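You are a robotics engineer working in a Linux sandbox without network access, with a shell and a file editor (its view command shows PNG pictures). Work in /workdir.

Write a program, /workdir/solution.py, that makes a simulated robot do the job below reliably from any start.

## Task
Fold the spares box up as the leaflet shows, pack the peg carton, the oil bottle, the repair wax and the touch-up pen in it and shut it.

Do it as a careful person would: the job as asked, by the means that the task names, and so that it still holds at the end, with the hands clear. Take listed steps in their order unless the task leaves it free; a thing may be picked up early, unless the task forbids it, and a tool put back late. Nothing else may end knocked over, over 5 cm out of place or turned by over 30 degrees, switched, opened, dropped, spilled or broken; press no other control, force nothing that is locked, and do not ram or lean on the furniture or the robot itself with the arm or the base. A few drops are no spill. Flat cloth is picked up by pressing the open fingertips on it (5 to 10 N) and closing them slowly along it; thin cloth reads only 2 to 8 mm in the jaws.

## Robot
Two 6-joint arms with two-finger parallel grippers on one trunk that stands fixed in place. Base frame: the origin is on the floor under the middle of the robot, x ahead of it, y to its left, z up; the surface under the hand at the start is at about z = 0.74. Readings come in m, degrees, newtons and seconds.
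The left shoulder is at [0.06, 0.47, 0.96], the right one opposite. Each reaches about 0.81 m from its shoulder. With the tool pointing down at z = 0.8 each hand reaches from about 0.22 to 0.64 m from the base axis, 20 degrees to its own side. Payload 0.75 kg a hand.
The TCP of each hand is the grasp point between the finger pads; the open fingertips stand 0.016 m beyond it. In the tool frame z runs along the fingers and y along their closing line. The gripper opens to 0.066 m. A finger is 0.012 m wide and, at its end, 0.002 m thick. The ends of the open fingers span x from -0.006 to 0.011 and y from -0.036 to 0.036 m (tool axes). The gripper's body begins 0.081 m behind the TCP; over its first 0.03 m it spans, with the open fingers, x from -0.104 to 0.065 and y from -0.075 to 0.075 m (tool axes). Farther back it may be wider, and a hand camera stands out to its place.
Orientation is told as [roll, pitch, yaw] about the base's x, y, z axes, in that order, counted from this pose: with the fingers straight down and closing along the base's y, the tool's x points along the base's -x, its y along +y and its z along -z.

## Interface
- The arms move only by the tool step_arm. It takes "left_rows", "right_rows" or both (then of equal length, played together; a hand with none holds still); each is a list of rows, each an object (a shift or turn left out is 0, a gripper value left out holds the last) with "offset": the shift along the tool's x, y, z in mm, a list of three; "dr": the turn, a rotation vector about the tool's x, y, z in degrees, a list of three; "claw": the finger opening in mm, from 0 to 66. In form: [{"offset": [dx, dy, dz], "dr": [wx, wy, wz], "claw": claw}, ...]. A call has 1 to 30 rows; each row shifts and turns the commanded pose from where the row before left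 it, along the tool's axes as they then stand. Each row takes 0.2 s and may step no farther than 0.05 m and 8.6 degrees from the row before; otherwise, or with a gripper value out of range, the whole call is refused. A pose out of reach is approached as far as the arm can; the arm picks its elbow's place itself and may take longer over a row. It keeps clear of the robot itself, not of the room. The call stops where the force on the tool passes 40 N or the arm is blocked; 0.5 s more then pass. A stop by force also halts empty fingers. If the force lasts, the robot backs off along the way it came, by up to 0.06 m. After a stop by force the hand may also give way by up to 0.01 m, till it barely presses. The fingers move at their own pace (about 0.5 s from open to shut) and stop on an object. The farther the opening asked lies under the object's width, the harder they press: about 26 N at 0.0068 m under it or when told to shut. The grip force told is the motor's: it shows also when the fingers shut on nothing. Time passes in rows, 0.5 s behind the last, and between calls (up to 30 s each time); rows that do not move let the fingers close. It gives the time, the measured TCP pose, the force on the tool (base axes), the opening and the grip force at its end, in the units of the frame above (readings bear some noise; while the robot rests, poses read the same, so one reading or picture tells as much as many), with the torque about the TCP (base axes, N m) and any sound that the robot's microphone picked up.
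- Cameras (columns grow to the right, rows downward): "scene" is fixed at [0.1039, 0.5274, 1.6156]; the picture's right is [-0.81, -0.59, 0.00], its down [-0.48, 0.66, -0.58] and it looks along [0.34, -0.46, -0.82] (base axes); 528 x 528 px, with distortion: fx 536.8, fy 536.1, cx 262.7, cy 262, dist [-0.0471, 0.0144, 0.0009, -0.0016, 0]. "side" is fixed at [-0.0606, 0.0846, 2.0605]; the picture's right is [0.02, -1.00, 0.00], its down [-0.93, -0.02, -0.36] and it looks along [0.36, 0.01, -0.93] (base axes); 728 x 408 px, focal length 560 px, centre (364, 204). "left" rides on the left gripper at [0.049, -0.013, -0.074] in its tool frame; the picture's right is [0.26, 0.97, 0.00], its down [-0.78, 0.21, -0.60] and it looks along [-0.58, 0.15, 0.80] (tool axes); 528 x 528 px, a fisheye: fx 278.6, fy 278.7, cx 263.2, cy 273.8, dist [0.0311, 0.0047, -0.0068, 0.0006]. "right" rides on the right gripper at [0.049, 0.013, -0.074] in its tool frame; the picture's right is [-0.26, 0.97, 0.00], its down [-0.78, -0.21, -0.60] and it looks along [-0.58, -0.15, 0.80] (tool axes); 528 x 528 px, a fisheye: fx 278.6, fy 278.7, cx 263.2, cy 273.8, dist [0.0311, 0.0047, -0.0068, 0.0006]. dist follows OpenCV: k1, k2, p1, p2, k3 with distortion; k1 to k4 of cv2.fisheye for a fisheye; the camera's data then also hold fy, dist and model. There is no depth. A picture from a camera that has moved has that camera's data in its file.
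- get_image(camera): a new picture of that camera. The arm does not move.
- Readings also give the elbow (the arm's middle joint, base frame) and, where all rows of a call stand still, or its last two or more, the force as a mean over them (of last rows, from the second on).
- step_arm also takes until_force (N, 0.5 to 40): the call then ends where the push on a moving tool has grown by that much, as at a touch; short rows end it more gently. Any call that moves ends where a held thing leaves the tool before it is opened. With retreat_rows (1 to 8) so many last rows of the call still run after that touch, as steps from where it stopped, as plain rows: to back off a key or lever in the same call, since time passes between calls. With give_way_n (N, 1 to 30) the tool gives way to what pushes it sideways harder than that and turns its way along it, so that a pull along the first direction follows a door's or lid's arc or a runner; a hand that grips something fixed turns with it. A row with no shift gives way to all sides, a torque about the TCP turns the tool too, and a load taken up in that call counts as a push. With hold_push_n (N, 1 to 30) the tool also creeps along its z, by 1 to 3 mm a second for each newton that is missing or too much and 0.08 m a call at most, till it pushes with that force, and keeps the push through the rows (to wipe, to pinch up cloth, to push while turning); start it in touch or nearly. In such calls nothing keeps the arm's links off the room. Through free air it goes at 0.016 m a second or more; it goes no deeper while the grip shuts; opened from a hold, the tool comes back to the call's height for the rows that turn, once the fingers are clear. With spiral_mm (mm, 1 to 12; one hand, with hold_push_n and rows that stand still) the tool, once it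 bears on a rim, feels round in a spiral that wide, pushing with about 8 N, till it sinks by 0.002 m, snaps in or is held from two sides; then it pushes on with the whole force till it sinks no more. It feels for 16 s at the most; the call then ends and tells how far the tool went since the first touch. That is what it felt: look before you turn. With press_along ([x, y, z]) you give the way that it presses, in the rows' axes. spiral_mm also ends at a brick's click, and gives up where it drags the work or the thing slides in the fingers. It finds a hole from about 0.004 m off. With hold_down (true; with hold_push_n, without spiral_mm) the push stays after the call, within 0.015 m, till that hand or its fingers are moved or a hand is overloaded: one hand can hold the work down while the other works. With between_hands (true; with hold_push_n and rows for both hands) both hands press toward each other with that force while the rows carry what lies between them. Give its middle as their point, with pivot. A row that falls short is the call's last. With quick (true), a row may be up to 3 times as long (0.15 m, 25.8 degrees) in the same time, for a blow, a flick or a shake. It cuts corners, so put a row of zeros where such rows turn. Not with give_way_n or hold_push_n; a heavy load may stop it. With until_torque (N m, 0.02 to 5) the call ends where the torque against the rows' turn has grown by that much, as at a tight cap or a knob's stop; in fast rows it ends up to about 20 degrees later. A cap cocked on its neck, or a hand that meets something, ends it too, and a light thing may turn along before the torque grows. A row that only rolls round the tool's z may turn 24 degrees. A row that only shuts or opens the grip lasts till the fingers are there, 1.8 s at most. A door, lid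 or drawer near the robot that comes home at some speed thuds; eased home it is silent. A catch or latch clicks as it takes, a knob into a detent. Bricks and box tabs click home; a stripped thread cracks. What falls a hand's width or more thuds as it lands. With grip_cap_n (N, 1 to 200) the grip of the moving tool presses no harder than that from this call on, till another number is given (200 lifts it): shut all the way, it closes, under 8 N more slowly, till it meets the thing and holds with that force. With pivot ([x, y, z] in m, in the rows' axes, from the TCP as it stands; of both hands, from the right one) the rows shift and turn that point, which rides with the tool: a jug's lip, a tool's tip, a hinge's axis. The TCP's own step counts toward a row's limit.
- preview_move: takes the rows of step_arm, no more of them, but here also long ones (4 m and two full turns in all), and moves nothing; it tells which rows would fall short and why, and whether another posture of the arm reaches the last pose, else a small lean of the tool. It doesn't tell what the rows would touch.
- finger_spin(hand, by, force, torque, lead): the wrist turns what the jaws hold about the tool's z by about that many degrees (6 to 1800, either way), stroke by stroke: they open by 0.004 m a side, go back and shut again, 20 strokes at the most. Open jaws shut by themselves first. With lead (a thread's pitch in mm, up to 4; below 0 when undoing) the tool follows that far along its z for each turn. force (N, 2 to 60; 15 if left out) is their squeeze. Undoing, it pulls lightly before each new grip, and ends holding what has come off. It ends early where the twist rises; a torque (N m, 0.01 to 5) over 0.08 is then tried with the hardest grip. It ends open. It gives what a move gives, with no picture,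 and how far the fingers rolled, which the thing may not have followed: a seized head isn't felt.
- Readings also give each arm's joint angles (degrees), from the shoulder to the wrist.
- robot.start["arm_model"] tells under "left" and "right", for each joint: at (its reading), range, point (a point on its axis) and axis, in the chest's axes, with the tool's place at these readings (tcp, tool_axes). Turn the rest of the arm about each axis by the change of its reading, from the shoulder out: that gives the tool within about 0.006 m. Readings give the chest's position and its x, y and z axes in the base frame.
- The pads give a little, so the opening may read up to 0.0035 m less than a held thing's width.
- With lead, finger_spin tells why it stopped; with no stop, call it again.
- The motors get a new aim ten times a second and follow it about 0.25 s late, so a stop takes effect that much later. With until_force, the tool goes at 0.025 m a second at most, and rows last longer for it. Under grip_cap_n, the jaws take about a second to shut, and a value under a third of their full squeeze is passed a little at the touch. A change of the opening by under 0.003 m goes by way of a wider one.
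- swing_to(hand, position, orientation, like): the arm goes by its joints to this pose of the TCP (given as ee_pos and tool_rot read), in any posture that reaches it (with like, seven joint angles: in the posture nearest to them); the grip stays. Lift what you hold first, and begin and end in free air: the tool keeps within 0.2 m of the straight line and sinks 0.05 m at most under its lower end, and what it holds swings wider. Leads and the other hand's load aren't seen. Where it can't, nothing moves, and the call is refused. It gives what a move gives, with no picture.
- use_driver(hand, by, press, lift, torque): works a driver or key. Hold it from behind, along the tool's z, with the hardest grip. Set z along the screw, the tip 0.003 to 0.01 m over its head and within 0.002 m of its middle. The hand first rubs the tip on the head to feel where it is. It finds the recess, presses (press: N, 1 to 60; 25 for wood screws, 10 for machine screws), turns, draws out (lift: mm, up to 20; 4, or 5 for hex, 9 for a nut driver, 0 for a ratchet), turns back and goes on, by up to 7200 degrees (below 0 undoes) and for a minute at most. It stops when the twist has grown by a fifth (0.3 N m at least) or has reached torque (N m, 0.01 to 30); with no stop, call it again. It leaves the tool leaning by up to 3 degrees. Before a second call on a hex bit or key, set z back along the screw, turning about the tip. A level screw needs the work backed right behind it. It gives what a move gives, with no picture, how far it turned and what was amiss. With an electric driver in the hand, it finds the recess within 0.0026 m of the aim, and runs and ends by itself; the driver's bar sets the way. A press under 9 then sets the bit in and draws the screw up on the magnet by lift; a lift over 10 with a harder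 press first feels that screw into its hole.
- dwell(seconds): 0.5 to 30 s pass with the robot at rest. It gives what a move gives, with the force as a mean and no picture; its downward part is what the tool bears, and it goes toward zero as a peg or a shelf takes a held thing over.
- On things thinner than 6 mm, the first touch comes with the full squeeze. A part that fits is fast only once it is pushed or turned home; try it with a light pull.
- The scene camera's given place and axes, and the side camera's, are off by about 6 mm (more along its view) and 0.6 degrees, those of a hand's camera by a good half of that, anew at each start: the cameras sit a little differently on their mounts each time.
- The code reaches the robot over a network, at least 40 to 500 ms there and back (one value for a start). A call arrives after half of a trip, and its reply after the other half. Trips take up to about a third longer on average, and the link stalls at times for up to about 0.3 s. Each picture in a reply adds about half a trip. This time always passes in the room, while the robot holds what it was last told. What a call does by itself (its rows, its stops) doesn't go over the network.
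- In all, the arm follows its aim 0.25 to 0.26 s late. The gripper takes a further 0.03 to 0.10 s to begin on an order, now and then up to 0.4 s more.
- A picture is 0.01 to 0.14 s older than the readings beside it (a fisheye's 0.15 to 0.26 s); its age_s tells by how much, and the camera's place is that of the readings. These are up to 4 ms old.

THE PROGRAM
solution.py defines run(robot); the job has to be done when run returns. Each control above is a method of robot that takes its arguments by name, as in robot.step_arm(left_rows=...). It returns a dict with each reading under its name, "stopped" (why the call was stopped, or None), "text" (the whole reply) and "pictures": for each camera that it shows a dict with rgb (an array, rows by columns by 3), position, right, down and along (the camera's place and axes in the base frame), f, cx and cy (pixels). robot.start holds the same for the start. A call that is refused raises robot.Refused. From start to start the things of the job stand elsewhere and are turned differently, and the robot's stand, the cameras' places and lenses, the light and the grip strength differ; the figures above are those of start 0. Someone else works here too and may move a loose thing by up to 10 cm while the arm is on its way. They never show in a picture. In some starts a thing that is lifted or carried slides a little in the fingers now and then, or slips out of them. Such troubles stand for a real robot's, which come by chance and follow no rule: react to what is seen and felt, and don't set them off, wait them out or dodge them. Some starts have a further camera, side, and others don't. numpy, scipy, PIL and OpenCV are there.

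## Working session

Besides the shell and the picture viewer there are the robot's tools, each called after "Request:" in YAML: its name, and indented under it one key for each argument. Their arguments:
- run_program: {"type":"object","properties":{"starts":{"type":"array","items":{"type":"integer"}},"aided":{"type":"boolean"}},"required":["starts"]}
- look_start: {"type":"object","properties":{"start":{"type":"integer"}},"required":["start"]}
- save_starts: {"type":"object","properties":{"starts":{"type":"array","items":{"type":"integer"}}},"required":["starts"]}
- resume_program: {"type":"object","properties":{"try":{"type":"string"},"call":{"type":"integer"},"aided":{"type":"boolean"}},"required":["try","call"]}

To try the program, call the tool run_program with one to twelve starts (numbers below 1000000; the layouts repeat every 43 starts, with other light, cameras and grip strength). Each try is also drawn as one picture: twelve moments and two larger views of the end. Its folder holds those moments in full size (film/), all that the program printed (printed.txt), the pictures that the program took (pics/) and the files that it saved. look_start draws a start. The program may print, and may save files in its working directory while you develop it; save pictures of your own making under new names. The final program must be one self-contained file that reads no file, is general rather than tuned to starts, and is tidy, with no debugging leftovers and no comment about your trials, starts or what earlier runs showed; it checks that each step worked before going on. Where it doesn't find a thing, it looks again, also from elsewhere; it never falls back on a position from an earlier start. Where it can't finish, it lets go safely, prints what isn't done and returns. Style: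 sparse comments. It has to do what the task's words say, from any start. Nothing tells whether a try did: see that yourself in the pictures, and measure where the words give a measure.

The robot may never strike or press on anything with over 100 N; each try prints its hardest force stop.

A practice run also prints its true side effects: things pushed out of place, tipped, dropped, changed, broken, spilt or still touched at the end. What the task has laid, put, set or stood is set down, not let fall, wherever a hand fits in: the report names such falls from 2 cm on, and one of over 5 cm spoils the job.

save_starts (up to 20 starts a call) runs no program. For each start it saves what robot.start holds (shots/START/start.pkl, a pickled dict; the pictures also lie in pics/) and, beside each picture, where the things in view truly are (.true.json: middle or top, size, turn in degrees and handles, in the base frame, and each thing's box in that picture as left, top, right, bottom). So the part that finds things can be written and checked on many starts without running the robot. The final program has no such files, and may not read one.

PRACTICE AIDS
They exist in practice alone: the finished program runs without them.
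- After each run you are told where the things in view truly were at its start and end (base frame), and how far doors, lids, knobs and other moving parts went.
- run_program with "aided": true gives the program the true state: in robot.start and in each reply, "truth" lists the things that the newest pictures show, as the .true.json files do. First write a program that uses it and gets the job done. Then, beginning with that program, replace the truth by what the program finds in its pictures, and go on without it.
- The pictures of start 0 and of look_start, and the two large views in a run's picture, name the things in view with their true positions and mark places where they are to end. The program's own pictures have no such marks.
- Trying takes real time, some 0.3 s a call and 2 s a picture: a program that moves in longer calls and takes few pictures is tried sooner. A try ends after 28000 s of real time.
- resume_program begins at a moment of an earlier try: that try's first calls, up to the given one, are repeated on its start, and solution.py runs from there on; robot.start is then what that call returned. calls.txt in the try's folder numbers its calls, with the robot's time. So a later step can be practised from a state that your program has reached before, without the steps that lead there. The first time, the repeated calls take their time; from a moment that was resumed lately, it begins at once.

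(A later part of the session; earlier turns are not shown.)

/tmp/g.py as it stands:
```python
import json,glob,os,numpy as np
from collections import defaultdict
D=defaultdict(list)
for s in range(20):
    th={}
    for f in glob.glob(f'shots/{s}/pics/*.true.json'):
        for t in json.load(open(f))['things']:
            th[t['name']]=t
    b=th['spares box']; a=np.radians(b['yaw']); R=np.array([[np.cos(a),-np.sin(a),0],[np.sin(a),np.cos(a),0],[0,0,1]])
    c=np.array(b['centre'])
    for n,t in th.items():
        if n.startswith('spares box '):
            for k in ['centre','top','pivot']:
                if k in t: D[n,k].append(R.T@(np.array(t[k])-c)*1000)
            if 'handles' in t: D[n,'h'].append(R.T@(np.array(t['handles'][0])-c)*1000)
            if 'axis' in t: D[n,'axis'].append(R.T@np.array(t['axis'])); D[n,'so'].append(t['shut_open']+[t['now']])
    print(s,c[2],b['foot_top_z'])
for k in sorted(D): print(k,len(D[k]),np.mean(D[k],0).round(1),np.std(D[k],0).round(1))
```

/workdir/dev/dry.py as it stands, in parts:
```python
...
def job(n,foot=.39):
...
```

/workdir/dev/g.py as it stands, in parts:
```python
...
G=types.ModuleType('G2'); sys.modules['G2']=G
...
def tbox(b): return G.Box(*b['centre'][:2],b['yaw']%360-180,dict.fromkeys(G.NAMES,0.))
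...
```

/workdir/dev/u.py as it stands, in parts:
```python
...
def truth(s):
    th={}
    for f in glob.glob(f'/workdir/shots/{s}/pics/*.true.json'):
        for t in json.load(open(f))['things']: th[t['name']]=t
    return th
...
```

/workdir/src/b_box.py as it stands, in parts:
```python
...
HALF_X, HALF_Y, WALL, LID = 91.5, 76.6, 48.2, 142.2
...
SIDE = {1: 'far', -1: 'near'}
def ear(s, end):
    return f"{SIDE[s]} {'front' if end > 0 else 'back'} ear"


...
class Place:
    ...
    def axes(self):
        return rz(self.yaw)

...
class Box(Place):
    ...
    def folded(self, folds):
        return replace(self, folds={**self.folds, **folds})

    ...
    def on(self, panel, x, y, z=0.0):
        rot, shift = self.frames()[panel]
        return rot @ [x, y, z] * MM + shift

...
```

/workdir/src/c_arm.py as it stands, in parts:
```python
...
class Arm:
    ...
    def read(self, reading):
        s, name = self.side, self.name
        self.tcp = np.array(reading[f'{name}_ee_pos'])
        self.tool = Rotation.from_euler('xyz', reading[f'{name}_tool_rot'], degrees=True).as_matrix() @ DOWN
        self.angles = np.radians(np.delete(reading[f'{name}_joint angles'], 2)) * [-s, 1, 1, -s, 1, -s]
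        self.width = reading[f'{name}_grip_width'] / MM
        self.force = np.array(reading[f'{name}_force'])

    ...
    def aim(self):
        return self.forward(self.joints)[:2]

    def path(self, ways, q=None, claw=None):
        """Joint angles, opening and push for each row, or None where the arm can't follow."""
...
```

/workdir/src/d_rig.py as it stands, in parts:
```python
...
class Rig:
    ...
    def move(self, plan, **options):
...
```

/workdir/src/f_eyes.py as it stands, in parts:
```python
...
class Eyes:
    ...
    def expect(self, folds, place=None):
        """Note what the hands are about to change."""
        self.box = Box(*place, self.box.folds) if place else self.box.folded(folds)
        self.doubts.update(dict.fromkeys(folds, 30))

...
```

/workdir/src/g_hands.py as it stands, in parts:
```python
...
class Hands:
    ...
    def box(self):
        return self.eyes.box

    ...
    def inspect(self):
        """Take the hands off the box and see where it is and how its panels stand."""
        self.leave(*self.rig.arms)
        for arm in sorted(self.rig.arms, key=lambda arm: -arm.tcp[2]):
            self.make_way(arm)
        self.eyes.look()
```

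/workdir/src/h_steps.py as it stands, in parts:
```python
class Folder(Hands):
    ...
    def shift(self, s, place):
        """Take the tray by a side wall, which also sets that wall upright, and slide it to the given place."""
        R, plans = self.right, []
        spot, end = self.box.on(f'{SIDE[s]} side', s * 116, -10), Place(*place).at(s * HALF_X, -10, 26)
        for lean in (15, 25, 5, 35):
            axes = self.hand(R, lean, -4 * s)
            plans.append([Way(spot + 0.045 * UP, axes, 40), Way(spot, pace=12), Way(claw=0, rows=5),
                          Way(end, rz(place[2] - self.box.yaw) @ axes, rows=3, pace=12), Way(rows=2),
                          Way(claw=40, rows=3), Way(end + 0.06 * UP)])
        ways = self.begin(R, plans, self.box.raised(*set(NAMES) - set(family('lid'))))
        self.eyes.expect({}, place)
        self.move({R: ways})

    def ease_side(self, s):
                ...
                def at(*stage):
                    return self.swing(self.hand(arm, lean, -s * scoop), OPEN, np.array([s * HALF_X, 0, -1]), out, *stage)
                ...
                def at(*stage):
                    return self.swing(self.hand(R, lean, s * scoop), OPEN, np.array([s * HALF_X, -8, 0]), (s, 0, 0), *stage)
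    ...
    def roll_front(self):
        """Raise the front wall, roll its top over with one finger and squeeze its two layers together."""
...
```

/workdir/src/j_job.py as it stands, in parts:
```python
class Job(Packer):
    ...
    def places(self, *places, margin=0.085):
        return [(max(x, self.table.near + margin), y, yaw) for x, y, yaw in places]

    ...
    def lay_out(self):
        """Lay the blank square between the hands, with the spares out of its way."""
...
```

```bash
cd /workdir && cat src/i_pack.py src/j_job.py
```

```text
# Where the hands look from: x, y, z, lean, tilt, spin.
TOURS = {
    'right': [(0.33, -0.25, 0.97, 0, 0, -90), (0.38, -0.06, 0.95, 20, 0, -90), (0.45, -0.25, 0.87, 0, -10, -90),
              (0.30, -0.15, 0.86, 20, 0, -45), (0.42, -0.10, 0.85, 40, 0, 0), (0.34, -0.15, 0.87, 10, -10, 60),
              (0.35, -0.26, 0.85, 0, 0, 0), (0.40, -0.20, 0.87, 50, -10, -60), (0.34, -0.32, 0.92, 10, 0, -30)],
    'left': [(0.33, 0.25, 0.98, 0, 0, 90), (0.47, 0.22, 0.95, 0, -5, 90), (0.45, 0.05, 0.92, 20, -10, 90),
             (0.28, 0.08, 0.91, 10, 0, 90), (0.33, -0.05, 0.86, 30, 0, 45), (0.42, -0.08, 0.85, 45, -10, 0),
             (0.32, -0.02, 0.86, 15, 0, 0), (0.38, -0.02, 0.87, 15, -20, -60), (0.36, 0.12, 0.93, 0, -10, -90),
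             (0.36, 0.18, 0.94, 10, 0, 0)],
}
SLOTS = {'peg carton': (5, -36), 'repair wax': (5, 29), 'oil bottle': (-52, -6), 'touch-up pen': (57, -6)}


class Packer(Folder):
    """Finding and moving the spares."""

    def tour(self, arm):
        for *spot, lean, tilt, spin in TOURS[arm.name]:
            try:
                self.begin(arm, [[Way(np.array(spot), self.box.axes.T @ self.hand(arm, lean, tilt, spin), OPEN)]])
            except NoRoom:
                continue
            yield self.eyes.picture(arm.name)

    def mind(self, *but):
        """Tell the planner what stands on the table."""
        spares = [(cKDTree(spare.points()), 0.008) for name, spare in self.spares.items() if name not in but]
        self.rig.obstacles = [(self.table.clutter, 0.012), *spares]

    def search(self, *names):
        """Look for spares all over the table, from one place after another."""
        pictures = []
        for picture in self.tour(self.left):
            pictures.append(picture)
            if len(pictures) == 1:
                pictures += [self.eyes.picture(name) for name in (*self.eyes.fixed, 'right')]
                continue
            found = {name: find_spare(pictures, name, self.table.free) for name in names}
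            if all(found.values()):
                self.spares.update(found)
                return self.mind()
        raise Failed('a spare is nowhere to be seen')

    def sighted(self, spare, within):
        near = self.table.free & (norm(CELLS - spare.at(0, 0, 0)) < within)
        return find_spare([self.eyes.picture('left')], spare.name, near)

    def grasp(self, spare, lean, tilt, spin, claw, lift=0.0):
        axes = spare.axes @ rz(spin) @ ry(lean) @ rx(tilt) @ DOWN
        _, width, height = SIZES[spare.name]
        low = height / 2 - 7 + abs(sin(lean)) * 5.5 + abs(sin(tilt)) * width / 2
        middle = height / 2 + 1
        return Way(spare.at(0, 0, middle + lift) + axes[:, 2] / axes[2, 2] * (low - middle) * MM, axes, claw, pace=12)

    def grasps(self, spare):
        """The ways to take hold of a spare where it lies, the upright ones first."""
        spins = range(0, 360, 30 if spare.name == 'repair wax' else 180)
        holds = itertools.product((0, 12, -12, 24, -24, 32, -32), (0, 10, -10, 20, -20), spins)
        for hold in sorted(holds, key=lambda hold: abs(hold[0]) + 3 * abs(hold[1])):
            for play in (24, 13):
                claw = min(SIZES[spare.name][1] + play, OPEN)
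                ways = [self.grasp(spare, *hold, claw, 45), self.grasp(spare, *hold, claw)]
                if any(room > -0.004 for room, _, _ in self.rig.options(self.left, [ways], self.box.raised())):
                    yield hold, ways
                    break

    def transfers(self, spare, goals, floor, lift):
        L, width = self.left, SIZES[spare.name][1]
        for (lean, tilt, spin), take in self.grasps(spare):
            for goal, flip in itertools.product(goals, (0, 180)):
                def there(claw, height):
                    return self.grasp(goal, lean, 0, flip, claw, height)
                up, over = self.grasp(spare, lean, tilt, spin, width - 12, lift), there(width - 12, lift)
                half = replace(up, at=(up.at + over.at) / 2, pace=18)
                for carry in ([half, replace(over, pace=18)], [replace(over, pace=18)]):
                    ways = [*take, Way(claw=width - 12, rows=5), up, *carry, there(width - 12, floor + 30),
                            replace(there(width - 12, floor), pace=7), Way(push=-4 * UP, rows=2),
                            Way(claw=width + 9, rows=4), there(width + 9, 55)]
                    steps = next((option[2] for option in self.rig.options(L, [ways]) if option[0] > -0.004), None)
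                    if steps and self.load_room(spare, take[-1], steps[len(L.path(take, steps[0][0])):]) > 0.004:
                        yield goal, ways

    def load_room(self, spare, grasp, steps):
        load = (spare.points() - grasp.at) @ grasp.axes
        poses = [self.left.forward(q) for q, _, _ in steps[10:]]
        return min(self.table.clutter.query(load @ axes.T + tip)[0].min() for tip, axes, _ in poses)

    def transfer(self, name, goals, floor, lift):
        """Pick a spare up and set it down at one of the goals."""
        L = self.left
        self.mind(name)
        for _ in range(5):
            spare = self.spares[name]
            goal, ways = next(self.transfers(spare, goals, floor, lift), (None, None))
            if goal is None:
                raise NoRoom(f'the left hand has no way to carry the {name}')
            ways = self.begin(L, [ways])
            seen = self.sighted(spare, 0.13)
            if seen is None:
                self.search(name)
                self.mind(name)
                continue
            self.spares[name] = seen
            if np.percentile(cKDTree(spare.points()).query(seen.points())[0], 95) < 0.005:
                break
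        else:
            raise Failed(f'the {name} is not where it seemed')
        ways[0] = replace(ways[0], at=ways[0].at + seen.at(0, 0, 0) - spare.at(0, 0, 0))
        self.settle(L)
        self.move({L: ways[:2]})
        if L.width < L.claw + 4:
            raise Failed(f'the fingers missed the {name}')
        self.move({L: ways[2:-5]})
        self.settle(L)
        self.move({L: ways[-5:]})
        L.trim = np.zeros(6)
        self.spares[name] = self.sighted(goal, 0.05) or spare

    def settle(self, arm):
        self.rig.correct(arm)
        self.move({arm: [Way()]})

    def packed(self, name):
        x, y, _ = self.box.local(self.spares[name].points()).T
        return np.abs(x).max() < 80 and -78 < y.min() and y.max() < 61

    def pack(self, name):
        slot = Spare(*self.box.at(*SLOTS[name], 0)[:2], self.box.yaw + 90, name)
        self.transfer(name, [slot], CARD, WALL + 16)

    def set_aside(self, name, zone):
        """Move a spare to the nearest free place outside the zone."""
        spare, goals = self.spares[name], []
        others = cKDTree(np.vstack([other.points() for other in self.spares.values() if other is not spare]))
        spots = CELLS[::3, ::3][self.table.free[::3, ::3]]
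        spots = spots[(spots[:, 0] > self.table.near + 0.06) & (norm((spots - self.left.shoulder)[:, :2]) < 0.61)]
        for spot, yaw in itertools.product(spots[spots[:, 1] < 0.35], (0, 45, 90, 135)):
            goal = Spare(*spot[:2], yaw, name)
            points = goal.points()[::2]
            room = min(tree.query(points)[0].min() - margin
                       for tree, margin in ((zone, 0.014), (others, 0.018), (self.table.clutter, 0.018)))
            if room > 0:
                goals.append((norm(spot - spare.at(0, 0, 0)) - 8 * min(room, 0.02), goal))
        self.transfer(name, [goal for _, goal in sorted(goals, key=lambda option: option[0])[:20]], 0, 40)


class Job(Packer):
    def survey(self):
        """Find the blank, learn the errors of the cameras and joints from it, and map the table."""
        eyes = self.eyes
        pictures = list(self.tour(self.right)) + [eyes.picture(name) for name in eyes.fixed]
        pictures += list(self.tour(self.left)) + [eyes.picture(name) for name in eyes.fixed]
        if not (eyes.find_blank([p for p in pictures if not p.arm]) or eyes.find_blank(pictures[:2])):
            raise Failed('the blank is nowhere to be seen')
        for picture in pictures:
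            if picture not in eyes.pictures:
                eyes.calibrate(picture)
        for arm in self.rig.arms:
            arm.error = eyes.errors[arm.name][6:]
            arm.joints = arm.joints + arm.error
        at_hand = norm(CELLS - self.box.at(0, 280, 0)) < 0.32
        views = [picture for picture in pictures if picture.arm is not self.right]
        self.spares = {name: spare for name in SIZES if (spare := find_spare(views, name, at_hand))}
        self.table = Table(pictures, [self.box, *self.spares.values()])
        self.mind()

    def places(self, *places, margin=0.085):
        return [(max(x, self.table.near + margin), y, yaw) for x, y, yaw in places]

    def stands(self, x, y, yaw):
        return abs(self.box.x - x) < 0.007 and abs(self.box.y - y) < 0.01 and abs(self.box.yaw - yaw) < 4

    def bring(self, place):
        walls = sorted((s for s in SIDE if self.box.folds[f'{SIDE[s]} side'] > 55),
                       key=lambda s: self.box.folds[f'{SIDE[s]} side'])
        if not walls:
            return self.square_up(place)
        try:
            self.shift(walls[0], place)
        except NoRoom:
            self.shift(walls[-1], place)

    def attempt(self, action, *args):
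        """Do something and look at what came of it. Returns what went wrong, if anything."""
        trouble = None
        try:
            action(*args)
        except Failed as failure:
            print(f'{action.__name__}: {failure}')
            trouble = failure
        self.mind()
        self.inspect()
        return trouble

    def ensure(self, done, places, action, *args, tries=3):
        """Repeat an action till it shows, and move the box on to the next place where the hands lack room."""
        places = list(places)
        while tries and not done():
            if isinstance(self.attempt(action, *args), NoRoom) and places:
                self.attempt(self.bring, places.pop(0))
            else:
                tries -= 1
        return done()

    def fold(self, name, least, places, action, *args, enough=None):
        self.ensure(lambda: self.box.folds[name] > least, places, action, *args)
        if self.box.folds[name] <= (least if enough is None else enough):
            raise Failed(f'the {name} stands at only {self.box.folds[name]:.0f} degrees')

    def lay_out(self):
        """Lay the blank square between the hands, with the spares out of its way."""
        def zone(y):
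            return cKDTree(np.vstack([Box(*place, self.box.folds).points() for place in ((x, y, 0), (x - 0.025, y, 0))]))

        def in_zone(y):
            return [name for name, spare in self.spares.items() if zone(y).query(spare.points())[0].min() < 0.008]
        x = self.flat_place[0]
        for name in in_zone(-0.14):
            self.ensure(lambda: name not in in_zone(-0.14), (), self.set_aside, name, zone(-0.135), tries=2)
        self.ensure(lambda: self.stands(*self.flat_place), (), self.square_up, self.flat_place, tries=6)

    @property
    def flat_place(self):
        return max(0.398, self.table.near + 0.15), -0.14, 0

    def raise_sides(self):
        x, y, _ = self.flat_place
        places = [(x, y, 0), (x - 0.008, y + 0.015, 0), (x + 0.008, y + 0.015, 0)]
        for s in (-1, 1):
            self.fold(f'{SIDE[s]} side', 8, places, self.ease_side, s, enough=5)
        for s in (1, -1):
            self.fold(f'{SIDE[s]} side', 72, places, self.fold_side, s, enough=60)

    def fold_ears(self):
        for s, end in ((-1, -1), (-1, 1), (1, -1), (1, 1)):
            places = self.places(*[(0.4 - s * dx, y, 0) for dx, y in ((0.015, -0.135), (0.025, -0.12), (0.035, -0.11))])
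            self.fold(ear(s, end), 50, places, self.fold_ear, s, end)
            self.fold(ear(s, end), 68 if end > 0 else 50, places, self.pinch_ear, s, end, enough=50)

    def fold_front(self):
        places = self.places((0.37, -0.11, -3), (0.37, -0.095, -5), (0.36, -0.085, 0))
        self.fold('front', 10, self.places((0.385, -0.135, 0), (0.37, -0.15, 0)), self.ease_front)
        for s in (-1, 1):
            self.fold(f'{SIDE[s]} side', 82, (), self.shift, s, places[0], enough=75)
        self.fold('inner', 80, places, self.roll_front)
        for x in (0, -45, 45, 0):
            self.ensure(lambda: self.rig.heard.count('click') > 1, places, self.lock_front, x, tries=1)
        if 'click' not in self.rig.heard:
            raise Failed('the tabs did not click home')

    def fold_back(self):
        for s in (1, -1):
            places = self.places((0.385 - s * 0.015, -0.1, 0), (0.385, -0.085, 0))
            self.fold(ear(s, -1), 87, places, self.pinch_ear, s, -1, enough=80)
        self.fold('back', 25, self.places((0.37, -0.105, -3), (0.38, -0.12, 0)), self.raise_back)

    def fold_lid(self):
        for s in (1, -1):
            name = f'{SIDE[s]} wing'
            places = self.places((0.37, -0.1, -3), (0.36, -0.09, -8)) if s > 0 else self.last_places
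            self.fold(name, 55, places, self.bend, name)
            self.fold(name, 88, places, self.wring, name, enough=82)
        self.fold('flap', 62, self.last_places, self.bend, 'flap', enough=50)

    @property
    def last_places(self):
        return self.places((0.39, -0.08, 18), (0.38, -0.065, 22), (0.4, -0.07, 12), margin=0.1)

    def pack_spares(self):
        self.search(*SIZES)
        for name in SLOTS:
            if not self.ensure(lambda: self.packed(name), self.last_places, self.pack, name, tries=4):
                raise Failed(f'the {name} is not in the box')

    def is_shut(self):
        return self.box.folds['back'] > 82 and self.box.folds['back'] + self.box.folds['lid'] > 177

    def shut_lid(self):
        self.spares = {}
        if not self.ensure(self.is_shut, self.last_places, self.shut):
            raise Failed('the lid does not stay shut')

    def steps(self):
        return [self.survey, self.lay_out, self.raise_sides, self.fold_ears, self.fold_front, self.fold_back,
                self.fold_lid, self.pack_spares, self.shut_lid]
```

```bash
cd /workdir && cat dev/dry.py dev/g.py dev/main.py dev/mk.sh dev/truth_eyes.py dev/u.py
```

```text
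# kinematic dry run on true layouts: python3 dev/dry.py START... ; V=1 verbose
from g import *
import json
from scipy.spatial import cKDTree
class Rb:
    def __init__(s,st): s.start=st
    def preview_move(s,**k): return {'text':''}
rng=np.random.default_rng(0)
def mv(self,plan,**k):
    n=0
    for a,w in plan.items():
        st=a.path(w)
        if st is None: raise G.Failed('UNREACH')
        a.rows(st); a.angles=a.joints; tip,a.tool,_=a.forward(a.joints); a.tcp=tip-a.tool@G.TIP; a.width=8 if a.claw==0 else a.claw+10*(a.claw in(32,22,40,7)); n=max(n,len(st))
    self.t+=n*.2+1.2
G.Rig.move=mv; G.Rig.dwell=lambda s,t:0; G.Eyes.look=G.Eyes.glance=lambda *a:0
G.Packer.search=lambda *a:0; G.Packer.sighted=lambda s,sp,w:sp
def job(n,foot=.39):
    T=[x for f in glob.glob(f'/workdir/shots/{n}/pics/*.true.json') for x in json.load(open(f))['things']]
    o=np.min([x['centre'] for x in T if x['name']=='screw-in leg'],0); e=o[0]-.075; ly=o[1]; t=u.truth(n)
    j=G.Job(Rb(u.load(n))); j.rig.t=0; j.eyes.box=tbox(t['spares box']); j.rig.heard=''
    j.spares={k:G.Spare(*t[k]['centre'][:2],t[k]['yaw'],k) for k in G.SIZES}
    X,Y=G.CELLS[...,0],G.CELLS[...,1]
    white=((X>e+foot)&(Y>ly-.73)&(Y<ly-.3))|((X>e+.425)&(Y>ly-.27)&(Y<ly+.15))
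    occ=white|((X>e+.04)&(X<e+.2)&(Y>ly-.032)&(Y<ly+.125))|((X>e+.228)&(X<e+.335)&(Y>ly+.012)&(Y<ly+.12))|((X>e+.07)&(X<e+.32)&(Y>ly+.155))
    P=types.SimpleNamespace(arm=1,green=3.*(~occ&(X>e)&(Y>ly-.76)),white=3.*white,shows=lambda l,c:l)
    j.table=G.Table([P],[j.box]); j.mind()
    G.Eyes.picture=lambda *a:0
    for a in j.rig.arms[::-1]: list(j.tour(a))
    return j
def run(n,first=1,last=99):
    j=job(n); at=G.Job.attempt; out=[]; G.print=lambda *a:0
    def attempt(action,*a):
        t=time.time(); r=at(j,action,*a); nm=action.__name__
        if nm=='lock_front' and not r: j.rig.heard='click click'
        if r or nm in('bring','set_aside') or os.environ.get('V'): out.append(nm+''.join(' '+(str(x) if not isinstance(x,tuple) else '%.3f,%.3f,%d'%x) for x in a if not isinstance(x,cKDTree))+('!'+str(r)[4:22] if r else '')+(f'[{time.time()-t:.0f}s]' if time.time()-t>8 else ''))
        return r
    j.attempt=attempt
    try:
        for st in j.steps()[first:last]: st()
        res='OK'
    except G.Failed as f: res='FAILED '+str(f)
    print(n,f'e{j.table.near:.3f}',res,int(j.rig.t),'; '.join(out),flush=True); return j
if __name__=='__main__':
    for n in sys.argv[1:]: run(int(n))
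import sys,types,glob,os,pickle,time
sys.path.insert(0,'/workdir/dev')
import numpy as np,cv2,u
from PIL import Image
np.set_printoptions(precision=1,suppress=True,linewidth=200)
G=types.ModuleType('G2'); sys.modules['G2']=G
for f in sorted(glob.glob('/workdir/src/[a-z]_*.py')): exec(compile(open(f).read(),f,'exec'),G.__dict__)
class FakeRig:
    def __init__(s,start):
        s.robot=types.SimpleNamespace(start=start); s.left,s.right=s.arms=(G.Arm('left',start),G.Arm('right',start))
def tbox(b): return G.Box(*b['centre'][:2],b['yaw']%360-180,dict.fromkeys(G.NAMES,0.))
def diff(a,b): return np.array([(a.x-b.x)*1e3,(a.y-b.y)*1e3,a.yaw-b.yaw])
def draw(p,box,reach=2):
    im=np.clip(p.rgb*1.2,0,255).astype(np.uint8).copy(); e=G.Outline(p,G.Card(box),reach); m,w=e.best()
    for px,o,w_,c in zip(e.pixels,e.outer,w,e.covered): cv2.circle(im,tuple(int(v) for v in px.round()),1,(128,128,128) if c else (255,0,0) if w_<.3 else (0,255,255) if o else (255,255,0),-1)
    return im
def sheet(ims,cols,size,out='/workdir/v/a.png'):
    ims=[cv2.resize(i,(size,size),interpolation=cv2.INTER_AREA) for i in ims]; ims+=[0*ims[0]]*(-len(ims)%cols)
    Image.fromarray(np.vstack([np.hstack(ims[i:i+cols]) for i in range(0,len(ims),cols)])).save(out)
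def survey(s,run='046'):
    f=f'/tmp/survey{s}.pkl'
    d=f'/workdir/runs/{run}_start{s}'; log=pickle.load(open(d+'/log.pkl','rb')); files=[x for x in sorted(glob.glob(d+'/pics/*.png')) if '/000_' not in x]
    st=u.load(s); E=G.Eyes(FakeRig(st)); Q=[]
    for (name,ang),fn in zip(log,files):
        a=E.arms.get(name)
        if a: a.angles=ang
        Q.append(G.Picture(name,u.loadpic(fn),a))
    if os.path.exists(f):
        E.errors,sl,b=pickle.load(open(f,'rb')); E.box=G.Box(*b,dict.fromkeys(G.NAMES,0.))
        for p,x in zip(Q,sl): p.slip=x; E.settle(p)
        return E,Q
    P=[G.Picture(c,st['pictures'][c],None) for c in ['scene','side']]
    b=G.locate(P,G.card_layers(P),E.box,240,60); S=dict(x=30,y=30,yaw=9); b=E.fit(P,b,S,(15,8,4,3),True)
    for p in Q:
        E.settle(p); h=p.name; old=dict(E.errors)
        if sum(q.name==h for q in P)<2 and p.arm: E.fit([p],b,{},(30,25,20,14,9,6,4),True); E.errors={**old,h:E.errors[h]}
        P.append(p); b=E.fit(P,b,S,(10,6,3),True)
    E.box=b=E.fit(P,b,S,(2,1,1),True)
    print(s,diff(b,tbox(u.truth(s)['spares box'])),[int(100*np.divide(*E.match([p],b,reach=1))) for p in P if E.match([p],b)[1]>0])
    for a in E.arms.values(): print('  ',a.name,np.degrees(E.errors[a.name][6:])*[-a.side,1,1,-a.side,1,-a.side],E.errors[a.name][:3]*1e3)
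    pickle.dump((E.errors,[p.slip for p in Q],(b.x,b.y,b.yaw)),open(f,'wb'))
    return E,Q


# x, y, z, lean, tilt, spin
TOURS = {
    'right': [(0.33, -0.25, 0.97, 0, 0, -90), (0.38, -0.06, 0.95, 20, 0, -90), (0.45, -0.25, 0.87, 0, -10, -90),
              (0.30, -0.15, 0.86, 20, 0, -45), (0.42, -0.10, 0.85, 40, 0, 0), (0.34, -0.15, 0.87, 10, -10, 60),
              (0.35, -0.26, 0.85, 0, 0, 0), (0.40, -0.2, 0.87, 50, -10, -60), (0.34, -0.32, 0.92, 10, 0, -30)],
    'left': [(0.33, 0.25, 0.98, 0, 0, 90), (0.47, 0.22, 0.95, 0, -5, 90), (0.45, 0.05, 0.92, 20, -10, 90),
             (0.28, 0.08, 0.91, 10, 0, 90), (0.33, -0.05, 0.86, 30, 0, 45), (0.42, -0.08, 0.85, 45, -10, 0),
             (0.32, -0.02, 0.86, 15, 0, 0), (0.38, -0.02, 0.87, 15, -20, -60), (0.36, 0.12, 0.93, 0, -10, -90),
             (0.36, 0.18, 0.94, 10, 0, 0)],
}


def run(robot):
    rig = Rig(robot); eyes = Eyes(rig); log=[]
    rig.obstacles = cKDTree([[9, 9, 9]]); rig.box = Box(0, 0, 0, {})
    def pic(name):
        p = eyes.picture(name); log.append((name, p.angles))
    for arm in rig.arms[::-1]:
        pic(arm.name)
        for *spot, lean, tilt, spin in TOURS[arm.name]:
            axes = ry(tilt) @ rx(-arm.side * lean) @ rz(spin - arm.side * 90) @ DOWN
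            try:
                rig.begin(arm, [[Way(np.array(spot), axes, OPEN)]])
            except Failed as e:
                print(arm.name, spot, e); continue
            pic(arm.name)
        for c in eyes.fixed: pic(c)
    import pickle; pickle.dump(log, open('log.pkl', 'wb'))
cd /workdir; cat src/[a-z]_*.py dev/main.py > solution.py
import pickle, os
TN={'front':'front wall','rim':'wall top','inner':'inner wall','back':'back wall','lid':'lid','flap':'lid flap'}
for a_,b_ in(('far','left'),('near','right')):
    TN.update({f'{a_} side':f'{b_} side',f'{a_} front ear':f'{b_} front ear',f'{a_} back ear':f'{b_} back ear',f'{a_} wing':f'{b_} lid wing'})
NT={'spares box '+v:k for k,v in TN.items()}
OFF={(0.347,0.444):dict(right=[0.2,0.2,-0.3,-0.2,0,1.0],left=[-0.9,-0.4,0.3,2.7,-0.2,-1.4]),
 (0.385,0.216):dict(right=[-1.7,-0.5,0.3,4.8,0.5,2.7],left=[-0.5,-0.2,0,2.4,-0.7,2]),
 (0.4022, 0.2062):dict(right=[-0.6,0.2,-0.5,1.2,1.8,-3],left=[-1,-0.1,0.3,3.1,-0.5,-0.4]),
 (0.3743, 0.3402):dict(right=[0,.2,-.4,1,.1,2],left=[-2.3,-.1,-.1,5,1.5,-.3])}
np.set_printoptions(precision=3,suppress=True,linewidth=160)
I_=lambda v:','.join(str(int(round(x))) for x in v)
LASTV={}
class Eyes:
    def __init__(s,rig):
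        s.rig=rig; s.box=Box(0,0,0,{}); s.things={}; s.take(rig.robot.start); s.shown={}; s.log=[]
        s.local=getattr(type(rig.robot),'local',False); s.edge=rig.robot.edge if s.local else .185
        if s.local:
            for a in rig.arms: a.error=rig.robot.err[a.name]; a.take_over()
        if not s.local:
            k=min(OFF,key=lambda k:norm(rig.left.tcp[:2]-k)) if rig.robot.start['time']<1 else list(OFF)[3]; s.edge=[.185,.285,.235,.185][list(OFF).index(k)]
            for a in rig.arms: a.error=np.radians(OFF[k][a.name])*[-a.side,1,1,-a.side,1,-a.side]; a.take_over()
        if not s.local and rig.robot.start['time']>1:
            for a in rig.arms:
                if a.tcp[2]<.78 and a.force[2]>6:
                    r=rig.robot.step_arm(**{a.name+'_rows':[{'claw':66}]*4*int(a.width>3)+[{'offset':(a.tool.T@UP*20).tolist()}]*5})
                    rig.take(rig.robot.swing_to(hand=a.name,position=r[a.name+'_ee_pos'],orientation=r[a.name+'_tool_rot'])); a.take_over()
                a.claw=float(np.clip(a.width,0,66))
        rig.obstacles=cKDTree([[s.edge+.40+z*.5,y,.74+z] for y in np.arange(-.55,.1,.008) for z in np.arange(0,.28,.008)])
    def take(s,r):
        for t in r['truth']:
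            s.things[t['name']]=t
            if t['name']=='spares box': s.box=Box(*t['centre'][:2],t['yaw']%360-180,dict(s.box.folds)); s.tilt=t['tilt']
            elif t['name'] in NT:
                s.box.folds[NT[t['name']]]=t['now']
            elif 'now' in t: print('??',t['name'])
        names=[t['name'] for t in r['truth']]
        if 'spares box lid' in names and 'spares box back wall' not in names:
            c=np.array(s.things['spares box lid']['centre'])
            s.box.folds['back']=min(range(-10,110),key=lambda a:norm(s.box.folded({'back':a}).on('lid',0,-196)-c))
    def look(s,cams=('left','right')):
        for c in cams:
            g=s.rig.robot.get_image(camera=c); s.take(g)
        s.rig.box=s.box
        return s.box
    def say(s,tag):
        b0=s.box; s.take(s.rig.last); b=s.box; s.box=b0; R=s.rig
        ch={k:v for k,v in b.folds.items() if abs(v-s.shown.get(k,0))>1.5}; s.shown.update(ch)
        print(f"{R.last['time']:.0f} {tag}|L{I_(b.local(R.left.pose()[0]))} F{I_(R.left.force)}|R{I_(b.local(R.right.pose()[0]))} F{I_(R.right.force)}|B{I_([b.x*1e3,b.y*1e3,b.yaw,s.tilt])}",' '.join((''.join(w[0] for w in k.split()) if ' ' in k else k)+str(int(round(v))) for k,v in ch.items()),R.heard,R.robot.contacts() if s.local and os.environ.get('C') else '')
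        R.heard=''


_choose=Rig.begin
def _why(self,arm,plans,*a,**k):
    try: return _choose(self,arm,plans,*a,**k)
    except Failed:
        o=self.other(arm); T=cKDTree(self.skin(o,o.joints,o.claw))
        for i,ways in enumerate(plans[:6]):
            msg=[]
            for pitch in(9,-9):
                q=arm.inverse(ways[0].at,ways[0].axes,arm.joints*[1,1,1,0,0,1]+[0,0,0,0,pitch,0])
                if q is None: msg.append('unreach0'); continue
                n=next((n for n in range(1,len(ways)+1) if arm.path(ways[:n],q) is None),None)
                if n: msg.append(f'unreach{n-1}'); continue
                st=arm.path(ways,q); P=[self.skin(arm,a_,c) for a_,c,_ in st]; f=lambda v:f'{min(v)*1e3:.0f}@{np.argmin(v)*100//len(v)}%'
                msg.append(' '.join('oth'+f([min(1,t.query(p)[0].min()) for p in P]) for t,_ in ((T,0),)+a)+' obs'+f([self.obstacles.query(p)[0].min() for p in P])+' plat'+f([np.maximum(p[:,0]-.18,p[:,2]-.84).min() for p in P])+' tab'+f([p[self.skins[arm,33*round(x[1]/33)][:,2]<-.06,2].min()-TABLE for p,x in zip(P,st)])+' bend'+f([abs(np.degrees(x[0][4]))/1e3 for x in st]))
            print('why',i,ways[0].at,*dict.fromkeys(msg))
        raise
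Rig.begin=_why
_reaches=Rig.reaches
def _r(self,arm,steps):
    rb=self.robot
    class P:
        def preview_move(_,**k):
            r=rb.preview_move(**k)
            if 'fall short' in r['text']:
                import re; n=int(re.search(r'row (\d+)',r['text']).group(1)); S=steps[::-(len(steps)//30+1)][::-1]; q=S[n-1][0]
                print('  PREVIEW',r['text'][:5],r['text'][27:170],'of',len(S),'q',I_(np.degrees(q)),'tip',arm.forward(q)[0])
            return r
    self.robot=P()
    try: return _reaches(self,arm,steps)
    finally: self.robot=rb
Rig.reaches=_r
import json,glob,os,pickle,numpy as np,cv2
from PIL import Image
def load(s): return pickle.load(open(f'/workdir/shots/{s}/start.pkl','rb'))
def truth(s):
    th={}
    for f in glob.glob(f'/workdir/shots/{s}/pics/*.true.json'):
        for t in json.load(open(f))['things']: th[t['name']]=t
    return th
def loadpic(path):
    p=json.load(open(path.replace('.png','.json')))
    for k in ['position','right','down','along','dist']:
        if k in p: p[k]=np.array(p[k],float)
    p['rgb']=np.array(Image.open(path).convert('RGB'))
    return p
def project(p,P):
    P=np.asarray(P,float); d=P-p['position']
    x,y,z=d@p['right'],d@p['down'],d@p['along']
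    m=p.get('model'); k=p.get('dist')
    if m=='fisheye':
        r=np.hypot(x,y)+1e-12; t=np.arctan2(r,z); t2=t*t
        td=t*(1+t2*(k[0]+t2*(k[1]+t2*(k[2]+t2*k[3])))); a,b=x/r*td,y/r*td
    else:
        a,b=x/z,y/z
        if k is not None:
            r2=a*a+b*b; f=1+r2*(k[0]+r2*(k[1]+r2*k[4]))
            a,b=a*f+2*k[2]*a*b+k[3]*(r2+2*a*a),b*f+k[2]*(r2+2*b*b)+2*k[3]*a*b
    return np.stack([p['f']*a+p['cx'],p.get('fy',p['f'])*b+p['cy']],-1)
def rect(p,c,yaw,xr,yr,z,res):
    xs=np.arange(xr[0],xr[1],res); ys=np.arange(yr[0],yr[1],res)
    Y,X=np.meshgrid(ys,xs); a=np.radians(yaw)
    P=np.stack([c[0]+X*np.cos(a)-Y*np.sin(a),c[1]+X*np.sin(a)+Y*np.cos(a),np.full_like(X,z)],-1)
    uv=project(p,P).astype(np.float32)
    return cv2.remap(p['rgb'],uv[...,0],uv[...,1],cv2.INTER_CUBIC)
```

```bash
cd /workdir && python3 - <<'E'
import re
p='src/h_steps.py'; s=open(p).read()
s=s.replace("""        R, plans = self.right, []
        spot, end = self.box.on(f'{SIDE[s]} side', s * 116, -10), Place(*place).at(s * HALF_X, -10, 26)
""","""        R, name, plans = self.right, f'{SIDE[s]} side', []
        spot, end = self.box.on(name, s * 116, -10), Place(*place).at(s * HALF_X, -10, 26)
""")
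s=s.replace("""        self.eyes.expect({}, place)
        self.move({R: ways})
""","""        self.eyes.expect({name: 86} if name in self.eyes.doubts else {}, place)
        self.move({R: ways})
""")
open(p,'w').write(s)
p='src/f_eyes.py'; s=open(p).read()
s=s.replace("""        self.box = Box(*place, self.box.folds) if place else self.box.folded(folds)
""","""        self.box = (Box(*place, self.box.folds) if place else self.box).folded(folds)
""")
open(p,'w').write(s)
E
export OMP_NUM_THREADS=1 OPENBLAS_NUM_THREADS=1; cd dev; (time python3 dry.py 16 9 2 4 0 1 3 5 6 7) > /tmp/d1.txt 2>&1 & (cd /workdir/dev; python3 dry.py 8 10 11 12 13 14 15 17 18 19 > /tmp/d2.txt 2>&1); wait; cat /tmp/d1.txt /tmp/d2.txt
```

```text
16 e0.188 OK 935 bend near wing!hands have no room; bring 0.390,-0.080,18
9 e0.288 OK 952 fold_ear 1 1!hands have no room; bring 0.385,-0.135,0; bend near wing!hands have no room; bring 0.390,-0.080,18
2 e0.188 FAILED the inner stands at only 0 degrees 415 roll_front!hands have no room; bring 0.370,-0.110,-3; roll_front!hands have no room; bring 0.370,-0.095,-5; roll_front!hands have no room; bring 0.360,-0.085,0; roll_front!hands have no room; roll_front!hands have no room; roll_front!hands have no room
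4 e0.236 FAILED the inner stands at only 0 degrees 445 set_aside repair wax[8s]; roll_front!hands have no room; bring 0.370,-0.110,-3; roll_front!hands have no room; bring 0.370,-0.095,-5; roll_front!hands have no room; bring 0.360,-0.085,0; roll_front!hands have no room; roll_front!hands have no room; roll_front!hands have no room
0 e0.188 OK 941 bend near wing!hands have no room; bring 0.390,-0.080,18
1 e0.188 FAILED the inner stands at only 0 degrees 443 set_aside touch-up pen; roll_front!hands have no room; bring 0.370,-0.110,-3; roll_front!hands have no room; bring 0.370,-0.095,-5; roll_front!hands have no room; bring 0.360,-0.085,0; roll_front!hands have no room; roll_front!hands have no room; roll_front!hands have no room
3 e0.188 OK 921 bend near wing!hands have no room; bring 0.390,-0.080,18
5 e0.188 OK 942 bend near wing!hands have no room; bring 0.390,-0.080,18
6 e0.236 OK 941 bend near wing!hands have no room; bring 0.390,-0.080,18
7 e0.188 OK 908 bend near wing!hands have no room; bring 0.390,-0.080,18

real	4m34.635s
user	4m29.128s
sys	0m0.212s
8 e0.236 OK 934 bend near wing!hands have no room; bring 0.390,-0.080,18
10 e0.188 FAILED the inner stands at only 0 degrees 415 roll_front!hands have no room; bring 0.370,-0.110,-3; roll_front!hands have no room; bring 0.370,-0.095,-5; roll_front!hands have no room; bring 0.360,-0.085,0; roll_front!hands have no room; roll_front!hands have no room; roll_front!hands have no room
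11 e0.236 OK 930 bend near wing!hands have no room; bring 0.390,-0.080,18
12 e0.236 FAILED the inner stands at only 0 degrees 443 set_aside peg carton[9s]; roll_front!hands have no room; bring 0.370,-0.110,-3; roll_front!hands have no room; bring 0.370,-0.095,-5; roll_front!hands have no room; bring 0.360,-0.085,0; roll_front!hands have no room; roll_front!hands have no room; roll_front!hands have no room
13 e0.188 OK 915 bend near wing!hands have no room; bring 0.390,-0.080,18
14 e0.188 OK 916 bend near wing!hands have no room; bring 0.390,-0.080,18
15 e0.188 FAILED the inner stands at only 0 degrees 414 roll_front!hands have no room; bring 0.370,-0.110,-3; roll_front!hands have no room; bring 0.370,-0.095,-5; roll_front!hands have no room; bring 0.360,-0.085,0; roll_front!hands have no room; roll_front!hands have no room; roll_front!hands have no room
17 e0.188 OK 908 bend near wing!hands have no room; bring 0.390,-0.080,18
18 e0.188 FAILED the inner stands at only 0 degrees 415 roll_front!hands have no room; bring 0.370,-0.110,-3; roll_front!hands have no room; bring 0.370,-0.095,-5; roll_front!hands have no room; bring 0.360,-0.085,0; roll_front!hands have no room; roll_front!hands have no room; roll_front!hands have no room
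19 e0.188 FAILED the inner stands at only 0 degrees 440 set_aside peg carton[10s]; roll_front!hands have no room; bring 0.370,-0.110,-3; roll_front!hands have no room; bring 0.370,-0.095,-5; roll_front!hands have no room; bring 0.360,-0.085,0; roll_front!hands have no room; roll_front!hands have no room; roll_front!hands have no room
```

```bash
cd /workdir/dev && export OMP_NUM_THREADS=1 OPENBLAS_NUM_THREADS=1; cat > /tmp/t.py <<'E'
import sys; sys.path.insert(0,'/workdir/dev')
from g import *
for n in range(20):
    t=u.truth(n); b=tbox(t['spares box'])
    print(n,'box %.2f %.2f %3d'%(b.x,b.y,b.yaw),' | '.join('%s %.2f %.2f %3d'%(k[:3],*t[k]['centre'][:2],t[k]['yaw']) for k in G.SIZES))
E
python3 /tmp/t.py
```

```text
0 box 0.43 0.04 -14 peg 0.33 0.29 -97 | oil 0.42 0.28 -155 | rep 0.24 0.29 -103 | tou 0.54 0.29   3
1 box 0.35 -0.17  13 peg 0.41 0.11   9 | oil 0.49 0.17 101 | rep 0.29 0.08 158 | tou 0.49 0.01  -6
2 box 0.38 -0.18 -23 peg 0.35 0.08 144 | oil 0.44 0.10 -104 | rep 0.24 0.08 -85 | tou 0.54 0.02 -28
3 box 0.36 -0.17  20 peg 0.41 0.12 -91 | oil 0.43 0.22  89 | rep 0.26 0.15 -136 | tou 0.57 0.20 -84
4 box 0.44 -0.16 -14 peg 0.35 0.13 -77 | oil 0.48 0.10 -141 | rep 0.29 0.03 -177 | tou 0.59 0.20  -2
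5 box 0.31 -0.01 -14 peg 0.38 0.28 -82 | oil 0.54 0.20  85 | rep 0.25 0.29 -57 | tou 0.53 0.33  31
6 box 0.37 -0.04 -30 peg 0.47 0.20 142 | oil 0.48 0.31 -92 | rep 0.37 0.27  -6 | tou 0.58 0.23 -53
7 box 0.33 -0.14  14 peg 0.47 0.12 150 | oil 0.38 0.16  98 | rep 0.29 0.12 -105 | tou 0.56 0.12 -76
8 box 0.44 -0.07 -26 peg 0.31 0.09 171 | oil 0.48 0.22 -36 | rep 0.36 0.21 -85 | tou 0.57 0.21 -91
9 box 0.43 -0.13  18 peg 0.59 0.23 -137 | oil 0.59 0.15   8 | rep 0.50 0.14  89 | tou 0.55 0.05  93
10 box 0.35 -0.19 -20 peg 0.36 0.09  90 | oil 0.53 0.09 153 | rep 0.23 0.12 110 | tou 0.44 0.17 -153
11 box 0.40 -0.06  19 peg 0.61 0.25 -112 | oil 0.51 0.20 -31 | rep 0.39 0.19 -60 | tou 0.59 0.07 142
12 box 0.37 -0.14  19 peg 0.44 0.08 -122 | oil 0.56 0.19  31 | rep 0.32 0.14 -102 | tou 0.59 0.05  70
13 box 0.34 -0.11 -22 peg 0.35 0.17 -97 | oil 0.41 0.18  89 | rep 0.27 0.13 -66 | tou 0.53 0.16 -16
14 box 0.31 -0.13   6 peg 0.26 0.10   6 | oil 0.36 0.17 -93 | rep 0.27 0.17 -21 | tou 0.48 0.10 161
15 box 0.38 -0.15 -10 peg 0.36 0.12 -16 | oil 0.47 0.09 115 | rep 0.27 0.07 -62 | tou 0.51 0.17   7
16 box 0.39 -0.01 -14 peg 0.27 0.24  25 | oil 0.42 0.22 -143 | rep 0.54 0.26  44 | tou 0.55 0.18 179
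17 box 0.34 -0.15  28 peg 0.35 0.19 -115 | oil 0.42 0.19 -88 | rep 0.26 0.12 -57 | tou 0.50 0.10 123
18 box 0.31 -0.16 -14 peg 0.36 0.12 -160 | oil 0.45 0.19 175 | rep 0.27 0.14 -76 | tou 0.51 0.08  84
19 box 0.45 -0.14  -1 peg 0.24 0.02  65 | oil 0.37 0.12 -119 | rep 0.52 0.18   8 | tou 0.52 0.09 -33
```

View /workdir/start0/pics/000_side.png

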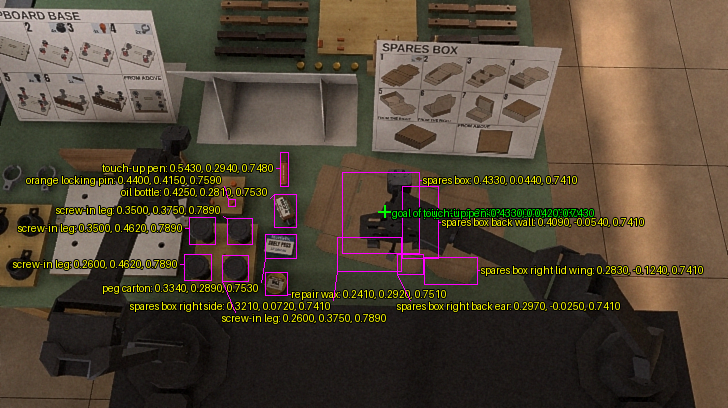

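```bash
cd /workdir/dev && export OMP_NUM_THREADS=1 OPENBLAS_NUM_THREADS=1; cat > /tmp/t.py <<'E'
import sys; sys.path.insert(0,'/workdir/dev')
from dry import *
import copy
G.print=lambda *a:0
for n in map(int,sys.argv[1:]):
    j=job(n); j.lay_out()
    F={**j.box.folds,'front':20,**{f'{a} side':86 for a in('near','far')},**{G.ear(s,e):80 for s in(1,-1) for e in(1,-1)}}
    out=[]
    for p in [(.37,-.11,-3),(.37,-.125,-5),(.37,-.14,-5),(.37,-.14,-10),(.37,-.15,-12),(.385,-.135,0),(.385,-.14,-8),(.385,-.15,-14)]:
        p=j.places(p)[0]; j.eyes.box=G.Box(*p,F); j.inspect()
        try:
            j.roll_front(); ax=j.box.axes.T@j.left.aim()[1]; out.append('ok%d'%np.degrees(np.arcsin(ax[0,2])))
        except G.Failed as f: out.append('no  ')
        j.inspect()
    print(n,*out,flush=True)
E
python3 /tmp/t.py 1 2 4 10 9 & python3 /tmp/t.py 12 15 18 19 16; wait
```

```text
1 no   ok12 ok19 ok19 ok27 ok33 no   ok28
12 no   ok12 ok19 ok19 ok27 ok33 no   ok28
2 no   no   no   no   no   no   no   ok28
15 no   ok12 ok19 ok19 ok27 ok33 no   ok28
4 no   ok12 ok19 ok19 ok27 ok33 no   ok28
18 no   ok12 ok19 ok19 ok27 ok33 no   ok28
10 no   ok12 ok19 ok19 ok27 ok33 no   ok28
19 no   ok12 ok19 ok19 ok27 ok33 no   ok28
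9 ok11 ok12 ok19 ok19 ok28 ok33 no   ok28
16 ok12 ok12 ok19 ok19 ok27 ok33 no   ok28
```

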